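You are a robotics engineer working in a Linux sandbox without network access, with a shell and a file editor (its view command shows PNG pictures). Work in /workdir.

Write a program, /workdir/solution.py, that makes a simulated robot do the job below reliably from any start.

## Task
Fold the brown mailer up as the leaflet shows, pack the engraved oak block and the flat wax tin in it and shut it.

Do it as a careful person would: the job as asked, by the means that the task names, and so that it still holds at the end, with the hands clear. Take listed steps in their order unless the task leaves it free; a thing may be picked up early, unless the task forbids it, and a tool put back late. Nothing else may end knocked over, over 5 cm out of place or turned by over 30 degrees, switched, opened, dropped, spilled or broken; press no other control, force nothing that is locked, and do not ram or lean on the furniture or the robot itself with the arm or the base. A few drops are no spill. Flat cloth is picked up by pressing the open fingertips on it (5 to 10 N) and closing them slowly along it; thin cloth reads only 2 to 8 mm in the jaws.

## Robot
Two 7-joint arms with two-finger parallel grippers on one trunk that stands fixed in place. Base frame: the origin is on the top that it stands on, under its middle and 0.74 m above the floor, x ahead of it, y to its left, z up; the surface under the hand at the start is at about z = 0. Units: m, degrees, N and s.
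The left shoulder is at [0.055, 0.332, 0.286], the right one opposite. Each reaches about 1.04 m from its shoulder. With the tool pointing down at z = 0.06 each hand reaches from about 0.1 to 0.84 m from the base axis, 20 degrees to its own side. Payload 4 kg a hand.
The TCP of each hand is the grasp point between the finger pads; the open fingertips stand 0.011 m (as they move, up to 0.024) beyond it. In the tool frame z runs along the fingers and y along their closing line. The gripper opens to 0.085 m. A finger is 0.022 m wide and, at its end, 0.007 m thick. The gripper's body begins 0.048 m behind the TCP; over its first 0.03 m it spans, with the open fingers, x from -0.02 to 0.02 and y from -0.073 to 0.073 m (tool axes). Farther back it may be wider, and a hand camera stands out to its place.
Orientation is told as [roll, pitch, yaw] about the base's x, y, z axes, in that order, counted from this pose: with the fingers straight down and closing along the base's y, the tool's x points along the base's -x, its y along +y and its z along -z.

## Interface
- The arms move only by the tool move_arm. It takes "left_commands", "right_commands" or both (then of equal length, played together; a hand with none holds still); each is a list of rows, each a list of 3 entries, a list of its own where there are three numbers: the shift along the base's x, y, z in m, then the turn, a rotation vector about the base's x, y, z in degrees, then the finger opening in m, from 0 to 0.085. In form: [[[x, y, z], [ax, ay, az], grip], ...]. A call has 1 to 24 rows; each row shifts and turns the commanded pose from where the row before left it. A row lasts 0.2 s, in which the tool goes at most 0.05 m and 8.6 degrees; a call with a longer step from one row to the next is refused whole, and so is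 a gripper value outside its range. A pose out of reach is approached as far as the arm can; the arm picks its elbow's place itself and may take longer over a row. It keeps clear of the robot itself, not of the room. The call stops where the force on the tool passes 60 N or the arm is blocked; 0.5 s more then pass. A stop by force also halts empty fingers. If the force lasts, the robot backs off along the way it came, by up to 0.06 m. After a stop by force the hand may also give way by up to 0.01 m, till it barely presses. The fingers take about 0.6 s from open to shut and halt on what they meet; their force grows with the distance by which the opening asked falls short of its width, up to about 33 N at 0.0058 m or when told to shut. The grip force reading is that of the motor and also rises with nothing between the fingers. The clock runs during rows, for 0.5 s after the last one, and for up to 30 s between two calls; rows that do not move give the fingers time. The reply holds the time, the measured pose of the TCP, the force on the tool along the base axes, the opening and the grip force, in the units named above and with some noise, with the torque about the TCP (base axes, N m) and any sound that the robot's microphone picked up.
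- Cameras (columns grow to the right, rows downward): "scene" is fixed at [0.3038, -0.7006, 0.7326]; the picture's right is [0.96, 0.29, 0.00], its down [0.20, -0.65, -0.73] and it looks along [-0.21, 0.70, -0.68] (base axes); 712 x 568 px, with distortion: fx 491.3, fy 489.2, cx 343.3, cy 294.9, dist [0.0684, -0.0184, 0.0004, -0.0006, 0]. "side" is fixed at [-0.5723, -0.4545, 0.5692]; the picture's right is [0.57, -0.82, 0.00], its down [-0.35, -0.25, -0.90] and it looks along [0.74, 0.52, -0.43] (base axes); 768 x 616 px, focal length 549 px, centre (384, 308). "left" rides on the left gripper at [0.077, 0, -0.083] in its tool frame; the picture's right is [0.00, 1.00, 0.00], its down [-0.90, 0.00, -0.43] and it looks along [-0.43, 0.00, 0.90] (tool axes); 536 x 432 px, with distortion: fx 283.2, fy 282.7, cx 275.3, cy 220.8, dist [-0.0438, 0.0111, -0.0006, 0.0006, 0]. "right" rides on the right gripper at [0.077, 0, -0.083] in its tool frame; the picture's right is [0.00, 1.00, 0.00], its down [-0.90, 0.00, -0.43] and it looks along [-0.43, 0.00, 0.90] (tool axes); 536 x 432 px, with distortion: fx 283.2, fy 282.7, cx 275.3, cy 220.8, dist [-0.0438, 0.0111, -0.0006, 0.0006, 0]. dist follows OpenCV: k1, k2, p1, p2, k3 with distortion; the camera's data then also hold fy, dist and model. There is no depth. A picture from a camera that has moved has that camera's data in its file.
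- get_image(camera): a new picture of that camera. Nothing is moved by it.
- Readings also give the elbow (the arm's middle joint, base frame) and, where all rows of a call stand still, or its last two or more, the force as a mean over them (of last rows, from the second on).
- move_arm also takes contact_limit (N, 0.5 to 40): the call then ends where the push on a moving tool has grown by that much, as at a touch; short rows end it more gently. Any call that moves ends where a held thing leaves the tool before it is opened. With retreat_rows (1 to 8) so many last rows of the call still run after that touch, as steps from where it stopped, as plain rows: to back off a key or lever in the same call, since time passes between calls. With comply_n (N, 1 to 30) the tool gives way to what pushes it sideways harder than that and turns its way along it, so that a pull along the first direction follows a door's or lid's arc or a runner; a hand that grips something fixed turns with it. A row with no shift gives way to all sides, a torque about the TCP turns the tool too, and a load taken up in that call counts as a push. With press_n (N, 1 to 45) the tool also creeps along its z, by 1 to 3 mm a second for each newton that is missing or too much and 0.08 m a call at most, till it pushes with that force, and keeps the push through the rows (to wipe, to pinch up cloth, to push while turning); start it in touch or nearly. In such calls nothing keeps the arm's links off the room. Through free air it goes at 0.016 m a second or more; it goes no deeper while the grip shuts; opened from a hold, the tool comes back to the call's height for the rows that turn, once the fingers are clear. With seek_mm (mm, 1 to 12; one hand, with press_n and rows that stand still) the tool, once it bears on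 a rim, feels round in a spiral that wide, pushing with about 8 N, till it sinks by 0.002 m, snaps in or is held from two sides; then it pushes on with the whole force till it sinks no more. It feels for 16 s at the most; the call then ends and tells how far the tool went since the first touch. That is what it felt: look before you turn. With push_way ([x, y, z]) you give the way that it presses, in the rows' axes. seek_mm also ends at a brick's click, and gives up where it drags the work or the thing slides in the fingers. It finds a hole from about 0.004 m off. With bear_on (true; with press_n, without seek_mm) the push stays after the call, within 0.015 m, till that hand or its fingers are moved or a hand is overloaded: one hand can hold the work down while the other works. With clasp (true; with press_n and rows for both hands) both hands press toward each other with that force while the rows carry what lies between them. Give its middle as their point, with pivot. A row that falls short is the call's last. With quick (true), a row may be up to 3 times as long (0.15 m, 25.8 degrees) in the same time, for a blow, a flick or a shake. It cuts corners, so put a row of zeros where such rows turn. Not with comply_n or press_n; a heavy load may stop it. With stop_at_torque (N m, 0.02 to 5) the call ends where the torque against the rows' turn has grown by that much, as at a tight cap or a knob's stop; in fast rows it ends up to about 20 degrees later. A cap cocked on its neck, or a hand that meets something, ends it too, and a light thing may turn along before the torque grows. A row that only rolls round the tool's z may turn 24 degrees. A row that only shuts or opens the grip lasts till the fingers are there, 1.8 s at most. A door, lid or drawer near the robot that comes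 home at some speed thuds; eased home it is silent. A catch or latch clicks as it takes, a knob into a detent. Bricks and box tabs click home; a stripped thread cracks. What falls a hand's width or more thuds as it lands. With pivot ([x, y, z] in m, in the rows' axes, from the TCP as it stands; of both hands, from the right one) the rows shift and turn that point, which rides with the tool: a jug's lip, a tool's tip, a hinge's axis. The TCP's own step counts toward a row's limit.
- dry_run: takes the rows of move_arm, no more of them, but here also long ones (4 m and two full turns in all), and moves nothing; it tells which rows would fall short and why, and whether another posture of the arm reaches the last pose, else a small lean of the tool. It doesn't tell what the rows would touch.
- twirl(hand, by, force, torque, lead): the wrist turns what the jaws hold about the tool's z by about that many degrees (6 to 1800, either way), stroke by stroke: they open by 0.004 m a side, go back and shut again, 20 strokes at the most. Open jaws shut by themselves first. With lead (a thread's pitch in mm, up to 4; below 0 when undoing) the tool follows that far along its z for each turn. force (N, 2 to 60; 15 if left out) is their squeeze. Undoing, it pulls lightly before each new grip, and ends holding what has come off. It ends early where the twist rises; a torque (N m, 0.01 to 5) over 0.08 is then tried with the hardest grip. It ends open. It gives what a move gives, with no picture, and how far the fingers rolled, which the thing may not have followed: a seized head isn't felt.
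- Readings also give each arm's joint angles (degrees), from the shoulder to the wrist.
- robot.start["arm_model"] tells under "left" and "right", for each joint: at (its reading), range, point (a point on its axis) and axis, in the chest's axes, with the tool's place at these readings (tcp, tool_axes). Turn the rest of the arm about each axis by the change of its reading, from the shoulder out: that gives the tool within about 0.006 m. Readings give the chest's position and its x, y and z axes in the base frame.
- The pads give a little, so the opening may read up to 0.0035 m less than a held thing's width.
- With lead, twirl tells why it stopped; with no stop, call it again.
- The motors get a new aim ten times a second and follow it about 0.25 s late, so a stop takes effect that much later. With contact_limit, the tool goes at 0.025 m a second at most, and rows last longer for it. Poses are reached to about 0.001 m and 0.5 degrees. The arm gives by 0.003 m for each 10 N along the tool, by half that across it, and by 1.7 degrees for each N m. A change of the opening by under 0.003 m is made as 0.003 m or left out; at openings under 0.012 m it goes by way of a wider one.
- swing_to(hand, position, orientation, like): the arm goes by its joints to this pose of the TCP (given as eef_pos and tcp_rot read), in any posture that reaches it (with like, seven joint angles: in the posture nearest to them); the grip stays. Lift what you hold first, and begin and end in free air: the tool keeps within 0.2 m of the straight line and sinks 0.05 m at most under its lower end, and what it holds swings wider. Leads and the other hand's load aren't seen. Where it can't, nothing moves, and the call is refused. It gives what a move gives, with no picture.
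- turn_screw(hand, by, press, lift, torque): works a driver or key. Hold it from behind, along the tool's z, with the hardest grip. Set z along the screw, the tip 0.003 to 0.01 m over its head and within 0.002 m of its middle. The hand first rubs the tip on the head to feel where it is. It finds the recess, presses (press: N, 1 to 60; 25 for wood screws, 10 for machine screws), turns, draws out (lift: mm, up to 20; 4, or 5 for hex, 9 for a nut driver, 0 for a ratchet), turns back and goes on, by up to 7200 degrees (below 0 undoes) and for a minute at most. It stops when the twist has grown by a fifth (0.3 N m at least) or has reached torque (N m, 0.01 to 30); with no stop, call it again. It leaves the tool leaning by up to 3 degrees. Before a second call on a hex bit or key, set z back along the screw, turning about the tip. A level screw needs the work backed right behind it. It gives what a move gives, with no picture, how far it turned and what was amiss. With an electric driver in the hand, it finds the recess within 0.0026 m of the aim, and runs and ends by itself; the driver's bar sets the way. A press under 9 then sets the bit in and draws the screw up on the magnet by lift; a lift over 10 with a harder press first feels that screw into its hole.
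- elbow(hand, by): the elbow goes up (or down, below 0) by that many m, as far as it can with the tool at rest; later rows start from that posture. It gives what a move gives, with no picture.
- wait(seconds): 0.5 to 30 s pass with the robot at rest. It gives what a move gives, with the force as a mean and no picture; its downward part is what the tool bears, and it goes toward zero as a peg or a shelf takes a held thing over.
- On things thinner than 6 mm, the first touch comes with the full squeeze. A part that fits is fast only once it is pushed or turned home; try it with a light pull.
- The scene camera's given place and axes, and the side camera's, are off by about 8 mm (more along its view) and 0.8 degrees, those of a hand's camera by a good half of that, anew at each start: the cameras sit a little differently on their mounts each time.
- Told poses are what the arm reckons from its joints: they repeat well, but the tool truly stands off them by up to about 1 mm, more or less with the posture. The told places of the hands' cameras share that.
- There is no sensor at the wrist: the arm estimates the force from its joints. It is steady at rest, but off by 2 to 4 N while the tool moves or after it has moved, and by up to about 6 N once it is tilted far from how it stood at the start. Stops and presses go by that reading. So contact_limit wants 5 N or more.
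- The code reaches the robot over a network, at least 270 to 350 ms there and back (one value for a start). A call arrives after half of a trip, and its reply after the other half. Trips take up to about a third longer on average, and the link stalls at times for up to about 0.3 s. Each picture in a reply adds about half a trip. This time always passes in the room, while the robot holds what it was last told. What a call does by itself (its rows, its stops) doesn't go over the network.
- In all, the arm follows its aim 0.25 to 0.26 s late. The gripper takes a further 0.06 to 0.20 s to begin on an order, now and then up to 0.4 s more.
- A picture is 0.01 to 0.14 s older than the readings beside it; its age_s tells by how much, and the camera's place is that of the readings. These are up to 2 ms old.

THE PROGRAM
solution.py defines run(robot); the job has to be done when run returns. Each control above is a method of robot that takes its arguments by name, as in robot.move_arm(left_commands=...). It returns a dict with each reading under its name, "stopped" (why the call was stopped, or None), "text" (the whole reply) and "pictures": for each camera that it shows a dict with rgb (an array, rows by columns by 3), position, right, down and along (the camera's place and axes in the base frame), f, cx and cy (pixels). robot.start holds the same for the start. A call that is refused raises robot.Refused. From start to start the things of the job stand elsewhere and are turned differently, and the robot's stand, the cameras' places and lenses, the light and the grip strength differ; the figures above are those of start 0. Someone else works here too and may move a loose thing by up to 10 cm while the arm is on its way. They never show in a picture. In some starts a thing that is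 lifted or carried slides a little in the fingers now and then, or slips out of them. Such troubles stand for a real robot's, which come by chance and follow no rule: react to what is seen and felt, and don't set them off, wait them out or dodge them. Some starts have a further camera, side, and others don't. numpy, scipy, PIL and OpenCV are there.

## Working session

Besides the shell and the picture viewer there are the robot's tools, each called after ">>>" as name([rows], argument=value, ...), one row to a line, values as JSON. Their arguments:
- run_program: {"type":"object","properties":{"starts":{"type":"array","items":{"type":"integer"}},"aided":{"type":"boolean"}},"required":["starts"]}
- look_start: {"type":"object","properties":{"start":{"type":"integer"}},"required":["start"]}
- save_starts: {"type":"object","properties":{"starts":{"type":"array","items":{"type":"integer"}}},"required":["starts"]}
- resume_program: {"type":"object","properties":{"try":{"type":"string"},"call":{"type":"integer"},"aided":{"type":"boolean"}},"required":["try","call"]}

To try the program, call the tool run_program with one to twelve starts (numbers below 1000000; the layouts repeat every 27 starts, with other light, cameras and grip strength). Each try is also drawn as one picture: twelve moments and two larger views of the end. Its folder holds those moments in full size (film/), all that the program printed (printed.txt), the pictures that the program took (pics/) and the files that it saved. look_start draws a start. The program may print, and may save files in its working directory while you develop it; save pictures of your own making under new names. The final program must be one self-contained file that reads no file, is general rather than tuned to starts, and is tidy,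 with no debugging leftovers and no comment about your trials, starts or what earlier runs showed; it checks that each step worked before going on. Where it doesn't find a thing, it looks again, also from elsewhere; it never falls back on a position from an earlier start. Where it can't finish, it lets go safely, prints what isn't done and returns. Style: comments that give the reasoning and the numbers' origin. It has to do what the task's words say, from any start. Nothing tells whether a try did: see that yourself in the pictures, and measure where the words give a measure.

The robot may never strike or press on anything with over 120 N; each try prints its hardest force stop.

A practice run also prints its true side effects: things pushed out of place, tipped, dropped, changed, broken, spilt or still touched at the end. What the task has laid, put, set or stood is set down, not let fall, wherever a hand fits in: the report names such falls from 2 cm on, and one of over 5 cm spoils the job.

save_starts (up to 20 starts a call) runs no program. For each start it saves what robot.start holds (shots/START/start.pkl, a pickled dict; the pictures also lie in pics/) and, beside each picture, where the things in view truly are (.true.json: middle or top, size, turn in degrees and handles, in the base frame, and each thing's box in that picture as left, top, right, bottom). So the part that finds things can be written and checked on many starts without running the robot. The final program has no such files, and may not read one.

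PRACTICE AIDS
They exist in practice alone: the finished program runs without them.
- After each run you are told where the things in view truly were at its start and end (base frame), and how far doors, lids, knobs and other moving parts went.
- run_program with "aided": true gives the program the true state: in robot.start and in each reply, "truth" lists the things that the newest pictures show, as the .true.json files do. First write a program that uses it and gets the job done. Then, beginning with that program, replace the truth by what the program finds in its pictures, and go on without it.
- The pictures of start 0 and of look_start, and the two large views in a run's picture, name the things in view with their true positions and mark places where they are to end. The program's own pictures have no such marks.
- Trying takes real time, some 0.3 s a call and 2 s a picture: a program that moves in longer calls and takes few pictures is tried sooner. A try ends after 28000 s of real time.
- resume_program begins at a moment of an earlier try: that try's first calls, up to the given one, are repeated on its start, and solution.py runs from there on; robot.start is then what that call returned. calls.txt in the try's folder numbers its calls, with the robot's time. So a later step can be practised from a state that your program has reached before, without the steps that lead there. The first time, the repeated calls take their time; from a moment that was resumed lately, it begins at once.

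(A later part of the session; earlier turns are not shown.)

```bash
cd /workdir && awk '/^== 4/{p=1} /^== 5/{p=0} /^== 7/{p=1} /^== 9/{p=0} p' runs/086_start20/log.txt | cut -c1-200; echo; awk '/^== 7/{p=1} /^== 8/{p=0} p' runs/086_start22/log.txt | cut -c1-200; echo;  awk '/^== 1 /{p=1} /^== 4/{p=0} p' runs/086_start26/log.txt | cut -c1-200; sed -n 205,228p runs/086_start22/calls.txt | tr '\n' ';'
```

```text
== 4 crease the back wall call 146 t 449.1
 >carry c146 (150.0,130.0,27.0)
 look l 2s  c148 t455 (168.9,141.7,30.7) front=90 back=71 lid=-1 | err(22.2,1.8,3.7) true back=64
!! trouble at call 148 
 look  1s [front=78|front=90] [back=66|back=64] [lid=-6|lid=-2] c156 t476 (148.1,130.7,27.1) front=78 back=66 lid=-6 | err(-1.4,1.4,0.1) true 
 >pinch c156 right [-61.4  25.    5. ] 90
 look rl 1s  c160 t488 (148.1,130.9,27.2) front=78 back=66 lid=-7 | err(-1.2,1.6,0.2) true front=76
 >carry c163 (150.0,130.0,27.0)
 look l 0s  c165 t500 (149.8,130.4,27.0) front=90 back=66 lid=-6 | err(-0.4,1.8,-0.0) true front=90
   call 170 force {'left': array([20.4, 14. , 22.2]), 'right': array([-11.3,  -7.8,   6.5])}
   call 172 force {'left': array([17.8, 13.7, 28.6]), 'right': array([-11.6,  -7.9,   6.5])}
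   call 174 force {'left': array([15.5,  8.1, 32.4]), 'right': array([-11.6,  -7.8,   5.5])}
 look l 2s [back=80 lid=-32 tuck=0|back=85 lid=-39 tuck=1] c184 t552 (150.4,129.1,27.0) front=90 back=80 lid=-32 | err(-0.1,0.2,-0.0) true lid=-39 back=85 rbe=-44 lbe=-44
== 7 roll the right wall over call 249 t 741.4
 >carry c249 (232.0,66.0,0.0)
 look r 0s  c254 t750 (232.0,65.8,-0.0) front=89 back=84 lid=-38 | err(0.2,0.6,-0.0) true 
!! trouble at call 281 
 look  1s [ro=49 rt=40 ri=68|ro=0 rt=51 ri=63] [front=78|front=90] [back=84|back=83] [lid=-36|lid=-40] c292 t843 (229.3,65.6,-0.0) front=78 back=84 lid=-36 | err(-2.7,0.2,-0.0) true ri=63 rt=51
 >pinch c292 left [-61.4  45.    5. ] 90
 look lr 0s  c296 t853 (230.1,65.0,-0.1) front=78 back=84 lid=-38 | err(-1.5,-0.2,-0.1) true ro=51 front=78
 >carry c299 (232.0,66.0,0.0)
 look r 0s  c303 t871 (232.0,68.5,-0.0) front=90 back=84 lid=-40 | err(0.2,1.6,-0.0) true rfe=87 front=90
   call 310 move_arm: stopped in row 2 (right hand): the held thing left the tool; the commanded pose is now the measured one []
   call 318 move_arm: stopped in row 7 (right hand): the held thing left the tool; the commanded pose is now the measured one []
   call 319 move_arm: None ['heard: click, click']
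== 8 roll the left wall over call 322 t 921.4
 >pinch c322 right [-61.4 -45.    5. ] -90
 look rl 0s  c333 t947 (229.5,67.6,-0.1) lid=-40 | err(-2.0,0.5,-0.1) true back=88 rbe=90 ri=90 ro=90 rt=89 rfe=90
 >carry c336 (232.0,-66.0,0.0)
 look l 0s  c340 t967 (232.0,-67.8,0.0) lid=-40 | err(-0.6,-0.8,0.0) true 
   call 354 move_arm: stopped in row 5 (left hand): the held thing left the tool; the commanded pose is now the measured one []
   call 357 force {'left': array([-2. ,  2.2, 34.5]), 'right': array([ 2.9,  0.2, -2.3])}
   call 358 force {'left': array([-2. ,  2.3, 34. ]), 'right': array([ 3. , -0.1, -2.4])}
   call 361 force {'left': array([-2.4,  0.7, 32.4]), 'right': array([ 0.9,  0.4, -2.1])}
!! trouble at call 368 
 look  1s [lo=49 lt=40 li=68|lo=0 lt=53 li=63] [lid=-42|lid=-40] c379 t1060 (232.7,-68.1,-0.5) lid=-42 | err(-2.1,-1.2,0.5) true lt=53 li=63
 >pinch c379 right [-61.4 -45.    5. ] -90
 look rl 0s  c383 t1070 (232.6,-66.4,-0.7) lid=-40 | err(-2.1,0.3,0.3) true lfe=87
 >carry c386 (232.0,-66.0,0.0)
 look l 0s  c390 t1088 (232.0,-68.0,-0.0) lid=-41 | err(-0.8,-2.5,-0.0) true 
   call 398 move_arm: stopped in row 5 (left hand): the held thing left the tool; the commanded pose is now the measured one []
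   call 401 force {'left': array([-1.7,  5.3, 35.8]), 'right': array([-0.3, -2.8,  0.3])}
   call 402 force {'left': array([-1.4,  5.2, 35.2]), 'right': array([-0.4, -3. ,  0.3])}
   call 405 move_arm: stopped in row 4 (left hand): the held thing left the tool; the commanded pose is now the measured one []
   call 406 move_arm: None ['heard: click, click']

== 7 roll the right wall over call 195 t 566.4
 >carry c195 (232.0,66.0,0.0)
 look r 0s  c200 t576 (232.0,66.7,0.0) front=89 back=84 lid=-42 | err(-0.6,-0.3,0.0) true 
   call 214 move_arm: stopped in row 5 (right hand): the held thing left the tool; the commanded pose is now the measured one []
   call 217 force {'left': array([ 2. , -0.4,  3. ]), 'right': array([ 1.6, -1. , 35.2])}
   call 218 force {'left': array([2. , 0. , 3.1]), 'right': array([ 2.2, -1. , 35.2])}
   call 221 force {'left': array([ 3.3, -1. ,  1.7]), 'right': array([ 1.2, -1.2, 33.6])}
   call 222 force {'left': array([ 3.2, -0.9,  1.7]), 'right': array([ 1.4, -0.9, 33.1])}
   call 225 force {'left': array([2.2, 2.3, 2.6]), 'right': array([-0.5, -4.5, 32.7])}
   call 226 force {'left': array([2.2, 2.7, 2.2]), 'right': array([ 0.4, -5. , 32.3])}
!! trouble at call 228 
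 look  1s [ro=49 rt=40 ri=68|ro=0 rt=48 ri=65] [front=78|front=90] [back=84|back=82] [lid=-42|lid=-40] c239 t669 (232.2,67.5,-0.1) front=78 back=84 lid=-42 | err(-2.3,0.6,-0.1) true rt=48 ri=65
 >pinch c239 left [-61.4  45.    5. ] 90
 look lr 1s  c243 t679 (233.6,68.3,-0.5) front=75 back=85 lid=-41 | err(-0.8,1.5,-0.5) true front=74 ro=50 back=84
 >carry c246 (232.0,66.0,0.0)
 look r 0s  c250 t697 (232.0,63.8,0.0) front=90 back=84 lid=-42 | err(-0.5,-0.2,0.0) true front=90 rfe=87
   call 260 force {'left': array([ 1.6, -2. ,  0.4]), 'right': array([-0.5, -0.8, 32.9])}
   call 261 force {'left': array([ 1.4, -1.9,  0.4]), 'right': array([-0.2, -0.9, 32.6])}
   call 264 move_arm: None ['heard: click, click']

== 1 move the block and the tin out of the way call 17 t 56.0
 >park c17 tin
  item tin c22 (194.8,-332.6,-0.3) | true [ 205. -330.   10.] -15.0
!! trouble at call 25 
 look  0s  c32 t97 (188.3,83.9,-16.1)  | err(-2.2,-2.7,-0.1) true 
  item tin c49 (148.0,-342.4,0.3) | true [ 150. -341.   10.] -28.0
 >park c49 tin
  item tin c54 (-40.0,-152.0,-0.0) | true [ 150. -341.   10.] -28.0
  item tin c60 (-12.0,-216.0,0.0) | true [ 150. -341.   10.] -28.0
  item tin c65 (156.6,-360.1,-0.3) | true [ 150. -341.   10.] -28.0
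!! trouble at call 65 
 look  0s  c71 t236 (188.2,83.8,-16.2)  | err(-2.3,-2.9,-0.2) true 
 >park c71 tin
  item tin c76 (137.6,-332.5,-2.0) | true [ 150. -341.   10.] -28.0
  item tin c81 (131.7,-345.0,3.4) | true [ 150. -341.   10.] -28.0
   call 87 move_arm: stopped in row 9 (right hand): the force on the tool changed by as much as was asked; the commanded pose now l []
== 2 raise the front wall call 93 t 292.1
 >draw_blank c93
 look  0s  c99 t313 (188.7,84.6,-16.1)  | err(-1.8,-2.0,-0.1) true 
 look  0s  c111 t352 (187.6,125.3,17.6)  | err(-2.9,-2.2,-0.4) true 
 look lr 0s  c115 t363 (187.4,127.2,17.6)  | err(-2.4,-0.5,-0.4) true 
   call 117 move_arm: stopped in row 4 (left hand): the force on the tool changed by as much as was asked; the commanded pose now li []
 look r 0s  c121 t382 (189.3,126.9,17.6)  | err(-0.8,-1.4,-0.4) true 
  feel [[-2.0, -1.0], [-2.0, 0.0], [-4.0, 1.0], [-6.0, 1.0], [-9.0, 2.0]] holder [ 2.4 -0.3 31.4] (0.2,-1.4,-0.4)
   call 129 force {'left': array([ 2.6,  0.6, 32. ]), 'right': array([-13. ,  -5.8,   2.5])}
   call 130 force {'left': array([ 2.7,  0.7, 32. ]), 'right': array([-13.1,  -5.7,   3.2])}
   call 131 force {'left': array([ 2.7,  0.7, 32.1]), 'right': array([-1.9, -1.4, -2.1])}
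   call 132 force {'left': array([ 2.7,  0.7, 32. ]), 'right': array([-2.1, -1.6,  0.6])}
   call 133 force {'left': array([ 2.8,  0.7, 32. ]), 'right': array([-1.9, -1.6,  0.4])}
   call 134 force {'left': array([ 2.5,  0.5, 31.9]), 'right': array([-0.4, -0.4, -2. ])}
   call 136 force {'left': array([ 2.5,  0.5, 32. ]), 'right': array([ 0.8,  0.4, -1.5])}
 look  1s [front=75|front=0] c143 t439 (187.7,125.3,17.7) front=75 | err(-3.6,-2.0,-0.3) true 
== 3 raise the back wall call 143 t 438.8
 >pinch c143 right [-61.4  25.    5. ] 90
 look rl 0s  c147 t449 (187.4,124.5,17.6) front=79 | err(-4.1,-2.7,-0.4) true front=75
 >carry c150 (150.0,130.0,27.0)
 >lift_lid c151
 look l 0s  c154 t475 (149.8,130.4,27.0) front=90 | err(-0.5,-2.6,0.0) true front=90
   call 156 move_arm: stopped in row 4 (left hand): the force on the tool changed by as much as was asked; the commanded pose now li []
!! trouble at call 165 
 look  0s [front=78|front=90] [lid=18|lid=14] c172 t529 (147.2,131.3,26.8) front=78 lid=18 | err(-4.1,-1.0,-0.2) true lid=14 tuck=12
 >pinch c172 right [-61.4  25.    5. ] 90
 look rl 0s  c176 t539 (146.9,130.6,26.8) front=79 lid=18 | err(-4.3,-1.6,-0.2) true front=75
 >carry c179 (150.0,130.0,27.0)
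 look l 2s [back=72 lid=0 tuck=0|back=71 lid=1 tuck=12] c210 t644 (222.0,-48.5,-0.0) front=91 back=72 lid=0 | err(-0.2,-3.3,-0.0) true back=71 lid=1 front=90
205 589.8 s move_arm;206 591.6 s move_arm;207 595.4 s move_arm;208 597.1 s move_arm;209 598.7 s move_arm;210 600.1 s move_arm;211 601.4 s move_arm;212 602.9 s move_arm;213 604.1 s move_arm;214 606.5 s move_arm;215 607.5 s move_arm;216 609.0 s move_arm;217 613.7 s move_arm;218 616.5 s wait;219 618.7 s move_arm;220 620.3 s move_arm;221 624.0 s move_arm;222 626.9 s wait;223 629.1 s move_arm;224 630.7 s move_arm;225 634.3 s move_arm;226 637.2 s wait;227 639.2 s move_arm;228 641.0 s move_arm;
```

```bash
cd /workdir; wc -l final/*.py; cat final/c_eyes.py
```

```text
  172 final/a_geo.py
  221 final/b_arms.py
  273 final/c_eyes.py
  275 final/d_plan.py
   25 final/dbg.py
  785 final/e_job.py
   82 final/harness.py
 1833 total
# ---------------------------------------------------------------- shapes as the cameras see them

class Slab:
    """An upright prism: its faces, and points along its edges."""

    def __init__(self, outline, height):
        low = np.c_[np.array(outline, float), np.zeros(len(outline))]
        high = low + (0, 0, height)
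        after = np.roll(np.arange(len(low)), -1)
        self.corners = np.vstack([low, high])
        self.faces = [np.arange(len(low)), np.arange(len(low)) + len(low)]
        self.faces += [np.array([i, j, j + len(low), i + len(low)]) for i, j in enumerate(after)]
        self.points = np.vstack([np.linspace(a, b, 1 + int(np.linalg.norm(b - a) / 6), endpoint=False)
                                 for ring in (low, high) for a, b in zip(ring, ring[after])])


CARD_SLABS = {name: Slab(panel[3], CARD) for name, panel in PANELS.items()}
ITEM_SLABS = {'block': Slab([(a * BLOCK[0] / 2, b * BLOCK[1] / 2) for a, b in ((1, 1), (-1, 1), (-1, -1), (1, -1))],
                            BLOCK[2]),
              'tin': Slab([TIN[0] / 2 * vec(cosd(a), sind(a)) for a in range(0, 360, 15)], TIN[2])}


def mailer_shape(place, angles):
    return [(CARD_SLABS[name], place @ frame) for name, frame in folded(angles).items()]


def item_shape(name, place):
    return [(ITEM_SLABS[name], place)]


def edge_points(shape):
    return np.vstack([frame(slab.points) for slab, frame in shape])


def paint(shape, size, to_pixels):
    """The silhouette of a shape, as a mask of that size."""
    mask = np.zeros(size, np.uint8)
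    for slab, frame in shape:
        corners = np.round(to_pixels(frame(slab.corners)) * 16).astype(np.int32)
        for face in slab.faces:
            cv2.fillPoly(mask, [corners[face]], 1, shift=4)
    return mask


def grown(mask, by):
    return cv2.distanceTransform((mask == 0).astype(np.uint8), cv2.DIST_L2, 5) <= by


# A plan of the table as far as the arms reach: rows along x, columns along y.
CELL, PLAN_CORNER, PLAN_SIZE = 4.0, vec(-260, -860), (230, 430)


def to_plan(points):
    """(column, row) of the cells under these points."""
    return ((np.asarray(points)[..., :2] - PLAN_CORNER) / CELL)[..., ::-1]


def sample(image, pixels):
    return ndimage.map_coordinates(image, pixels.T[::-1], order=1, mode='nearest')


def footprint(shape):
    return paint(shape, PLAN_SIZE, to_plan) > 0


class View:
    """A hand camera's picture without its distortion, and what in it the robot hides."""

    def __init__(self, hand, picture, mount, balls):
        self.hand = hand
        self.told = Frame(np.array([picture[axis] for axis in ('right', 'down', 'along')]).T,
                          vec(*picture['position']) * 1000)
        self.camera = self.told @ mount
        self.lens = np.array([[picture['f'], 0, picture['cx']],
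                              [0, picture.get('fy', picture['f']), picture['cy']], [0, 0, 1]])
        rgb = cv2.undistort(np.float32(picture['rgb']), self.lens, vec(*picture.get('dist', [0] * 5)))
        # Ratios of the colours do not change with light and shade.
        red, green, blue = np.log(cv2.GaussianBlur(rgb, (0, 0), 0.9) + 6).transpose(2, 0, 1)
        self.warmth, self.greenness = red - blue, green - (red + blue) / 2
        hidden = np.uint8(rgb.max(axis=2) < 12)
        hidden[[0, -1]] = hidden[:, [0, -1]] = 1
        for *centre, radius in balls:
            seen = self.camera.inverse()(centre)
            if seen[2] > 1.5 * radius:
                reach = self.lens[0, 0] * (radius + 4) * np.linalg.norm(seen) / seen[2] ** 2
                cv2.circle(hidden, np.int32(self.pixels(np.array([centre]))[0]), int(reach), 1, -1)
        self.clear = ~grown(hidden, 3)

    def pixels(self, points, camera=None):
        seen = (camera or self.camera).inverse()(points) @ self.lens.T
        return seen[:, :2] / np.maximum(seen[:, 2:], 20)

    def on_plan(self, image, height=0):
        """The image laid onto the plan, as if all in it were at that height."""
        cells = np.array([[0, CELL, PLAN_CORNER[0]], [CELL, 0, PLAN_CORNER[1]], [0, 0, height]])
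        cells[:, 2] -= self.camera.p
        return cv2.warpPerspective(np.float32(image), self.lens @ self.camera.R.T @ cells, PLAN_SIZE[::-1],
                                   flags=cv2.INTER_LINEAR | cv2.WARP_INVERSE_MAP)

    def sort_colours(self, table):
        """Card and oak are 0.47 warmer than the grey table; floor and paper less than 0.2."""
        warmth, greenness = self.warmth - table[0], self.greenness - table[1]
        tint = np.hypot(*(cv2.GaussianBlur(part, (0, 0), 1.5) for part in (warmth, greenness)))
        self.masks = {'brown': (warmth > 0.27) & (greenness < 0.2), 'bare': tint < 0.065,
                      'green': ndimage.binary_fill_holes((greenness > 0.16) & (warmth < 0.3))}
        self.outside = {}
        for colour in ('brown', 'green'):
            mask = np.uint8(self.masks[colour])
            self.outside[colour] = (cv2.distanceTransform(1 - mask, cv2.DIST_L2, 5)
                                    - cv2.distanceTransform(mask, cv2.DIST_L2, 5) + mask - 0.5)

    def silhouette(self, shape):
        return paint(shape, self.clear.shape, self.pixels)

    def rim(self, shape):
        """Which of the shape's edge points lie on its silhouette, in plain view."""
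        pixels = self.pixels(edge_points(shape))
        depth = cv2.distanceTransform(self.silhouette(shape), cv2.DIST_L2, 5)
        return (sample(depth, pixels) < 1.6) & (sample(np.float32(self.clear), pixels) > 0.99)


def fit(views, colour, shape_of, start, slack, cameras_of=None):
    """The numbers with which shape_of(numbers) has the outline that the views show in that colour.

    `slack` is how far each number may be off. The weight of far misses falls from pass to pass, so
    that neighbours of the same colour and things in the way count little in the end."""
    cameras_of = cameras_of or (lambda numbers: [view.camera for view in views])
    numbers = start = np.array(start, float)
    for tolerance in (12, 5, 2, 1):
        for view, camera in zip(views, cameras_of(numbers)):
            view.camera = camera
        rims = [view.rim(shape_of(numbers)) for view in views]

        def misses(trial):
            points = edge_points(shape_of(trial))
            off = np.concatenate([sample(view.outside[colour], view.pixels(points[rim], camera))
                                  for view, rim, camera in zip(views, rims, cameras_of(trial))])
            return np.r_[tolerance * np.arctan(off / tolerance), 8 * (trial - start) / slack]

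        def slopes(trial):
            return np.array([misses(trial + nudge) - misses(trial - nudge)
                             for nudge in np.diag(slack) / 40]).T * 20 / slack

        numbers = optimize.least_squares(misses, numbers, slopes, x_scale=slack, max_nfev=8).x
    return numbers


def misfit(views, shape):
    """In how many pixels the shape and the brown in the pictures disagree."""
    return sum((((view.silhouette(shape) > 0) != view.masks['brown']) & view.clear).sum() for view in views)


def rim_misses(views, shape, moves):
    """For each move of the whole shape, the mean distance in pixels from its rim to a brown outline.

    It is capped at 12, so that things in the way count little; what is out of view counts 8."""
    points, misses = edge_points(shape), []
    for view in views:
        rim = points[view.rim(shape)][::3]
        chart = np.where(view.clear, np.minimum(abs(view.outside['brown']), 12), 8)
        pixels = view.pixels(np.vstack([move(rim) for move in moves]))
        misses.append(sample(chart, pixels).reshape(len(moves), -1))
    misses = np.hstack(misses)
    return misses.mean(axis=1) if misses.shape[1] > 15 else np.full(len(moves), 12.)


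def shares(views, height=0, without=()):
    """For each colour, a plan of the share of the views that show it; 0 where none sees the cell."""
    clear = [view.clear & ~grown(view.silhouette(without), 3) for view in views]
    seen = np.maximum(0.5, sum(view.on_plan(mask, height) for view, mask in zip(views, clear)))
    return {colour: sum(view.on_plan(mask & view.masks[colour], height) for view, mask in zip(views, clear)) / seen
            for colour in views[0].masks}


def search(inside, around, shape_at, yaws):
    """The place where a shape covers most of one plan and is ringed by most of another, and its score."""
    half = int(np.linalg.norm(edge_points(shape_at(Frame())), axis=1).max() / CELL) + 8
    inside, around = (cv2.copyMakeBorder(np.float32(plan), *[half] * 4, cv2.BORDER_CONSTANT) for plan in (inside, around))
    best = (None, -np.inf)
    for yaw in yaws:
        body = paint(shape_at(flat(0, 0, yaw)), (2 * half + 1,) * 2, lambda points: points[:, 1::-1] / CELL + half)
        ring = grown(body, 7) & ~grown(body, 2)
        score = sum(cv2.matchTemplate(plan, np.float32(part / part.sum()), cv2.TM_CCORR)
                    for plan, part in ((inside, body), (around, ring)))
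        cell = np.unravel_index(score.argmax(), score.shape)
        if score[cell] > best[1]:
            best = flat(*(PLAN_CORNER + CELL * vec(*cell)), yaw), score[cell]
    return best


def numbers_of(place):
    return [*place.p[:2], place.yaw]


class Eyes:
    """Finds the things in the hand cameras' pictures."""

    def __init__(self, arms):
        self.arms = arms
        self.mount = {hand: Frame() for hand in SIDE}   # how each camera sits off its told place
        self.table = {}                                 # the table's colour in each camera

    def view(self, hand):
        picture = self.arms.robot.get_image(camera=hand)['pictures'][hand]
        view = View(hand, picture, self.mount[hand], np.vstack([TRUNK] + [self.arms.balls(h) for h in SIDE]))
        if hand in self.table:
            view.sort_colours(self.table[hand])
        return view

    def learn_table(self, views):
        """Before the shoulders lie the blank and the table, which is the bluer of the two."""
        near = footprint([(Slab([(60, -400), (270, -400), (270, 400), (60, 400)], 0), Frame())])
        for hand in SIDE:
            own = [view for view in views if view.hand == hand]
            warmth, greenness = np.hstack([[view.on_plan(part)[near & (view.on_plan(view.clear) > 0.99)]
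                                            for part in (view.warmth, view.greenness)] for view in own])
            grey = warmth < np.percentile(warmth, 10) + 0.15
            self.table[hand] = np.median(warmth[grey]), np.median(greenness[grey])
            for view in own:
                view.sort_colours(self.table[hand])

    def find_blank(self, views):
        """Finds the flat blank anywhere. Seen from several sides, it also shows how the cameras sit."""
        plan = shares(views)
        place, score = search(plan['brown'] - plan['bare'], -plan['brown'],
                              lambda at: mailer_shape(at, {}), range(0, 360, 4))
        if score < 0.6:   # 1 if all of it is brown and nothing round it is
            return None

        def mounts(numbers):
            return {hand: Frame(turn(part[3:]), part[:3]) for hand, part in zip(SIDE, numbers[3:].reshape(2, 6))}

        # The mounts are said to be off by about 4.5 mm and 0.45 degrees.
        slack = vec(20, 20, 5, *[4.5, 4.5, 4.5, 0.45, 0.45, 0.45] * 2)
        numbers = fit(views, 'brown', lambda n: mailer_shape(flat(*n[:3]), {}), numbers_of(place) + [0] * 12, slack,
                      lambda n: [view.told @ mounts(n)[view.hand] for view in views])
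        self.mount = mounts(numbers)
        return flat(*numbers[:3])

    @staticmethod
    def follow_mailer(views, place, angles, loose):
        """The mailer's place and the angles of its loose panels, starting from what is believed.

        If that does not match the pictures, it has been moved: shifts up to 120 mm are tried."""
        def parts(numbers):
            return flat(*numbers[:3]), {**angles, **dict(zip(loose, numbers[3:]))}

        def fitted(start):
            numbers = fit(views, 'brown', lambda n: mailer_shape(*parts(n)),
                          numbers_of(start) + [angles[name] for name in loose], vec(20, 20, 5, *[8] * len(loose)))
            return rim_misses(views, mailer_shape(*parts(numbers)), [Frame()])[0], *parts(numbers)

        best = fitted(place)
        if best[0] > 2.5:
            shifts = range(-120, 121, 10)
            trials = [place @ flat(*move) for move in itertools.product(shifts, shifts, range(-30, 31, 6))]
            misses = rim_misses(views, mailer_shape(place, angles), [trial @ place.inverse() for trial in trials])
            best = min([best] + [fitted(trials[i]) for i in np.argsort(misses)[:3]], key=lambda found: found[0])
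        if best[0] > 5:
            raise Trouble('the mailer is not to be made out in the pictures')
        return best[1:]

    @staticmethod
    def find_item(name, views, mailer):
        """Where the block or the tin lies, or None. Oak cannot be told from the mailer behind it."""
        colour, yaws = ('brown', range(0, 180, 6)) if name == 'block' else ('green', [0])
        plan = shares(views, height=14, without=mailer if name == 'block' else ())
        place, score = search(plan[colour], plan['bare'] - plan[colour], lambda at: item_shape(name, at), yaws)
        if score < (1.1 if name == 'block' else 0.7):   # 1 for its colour, and 1 more for bare table all round
            return None
        return flat(*fit(views, colour, lambda n: item_shape(name, flat(*n)), numbers_of(place), vec(20, 20, 20)))
```

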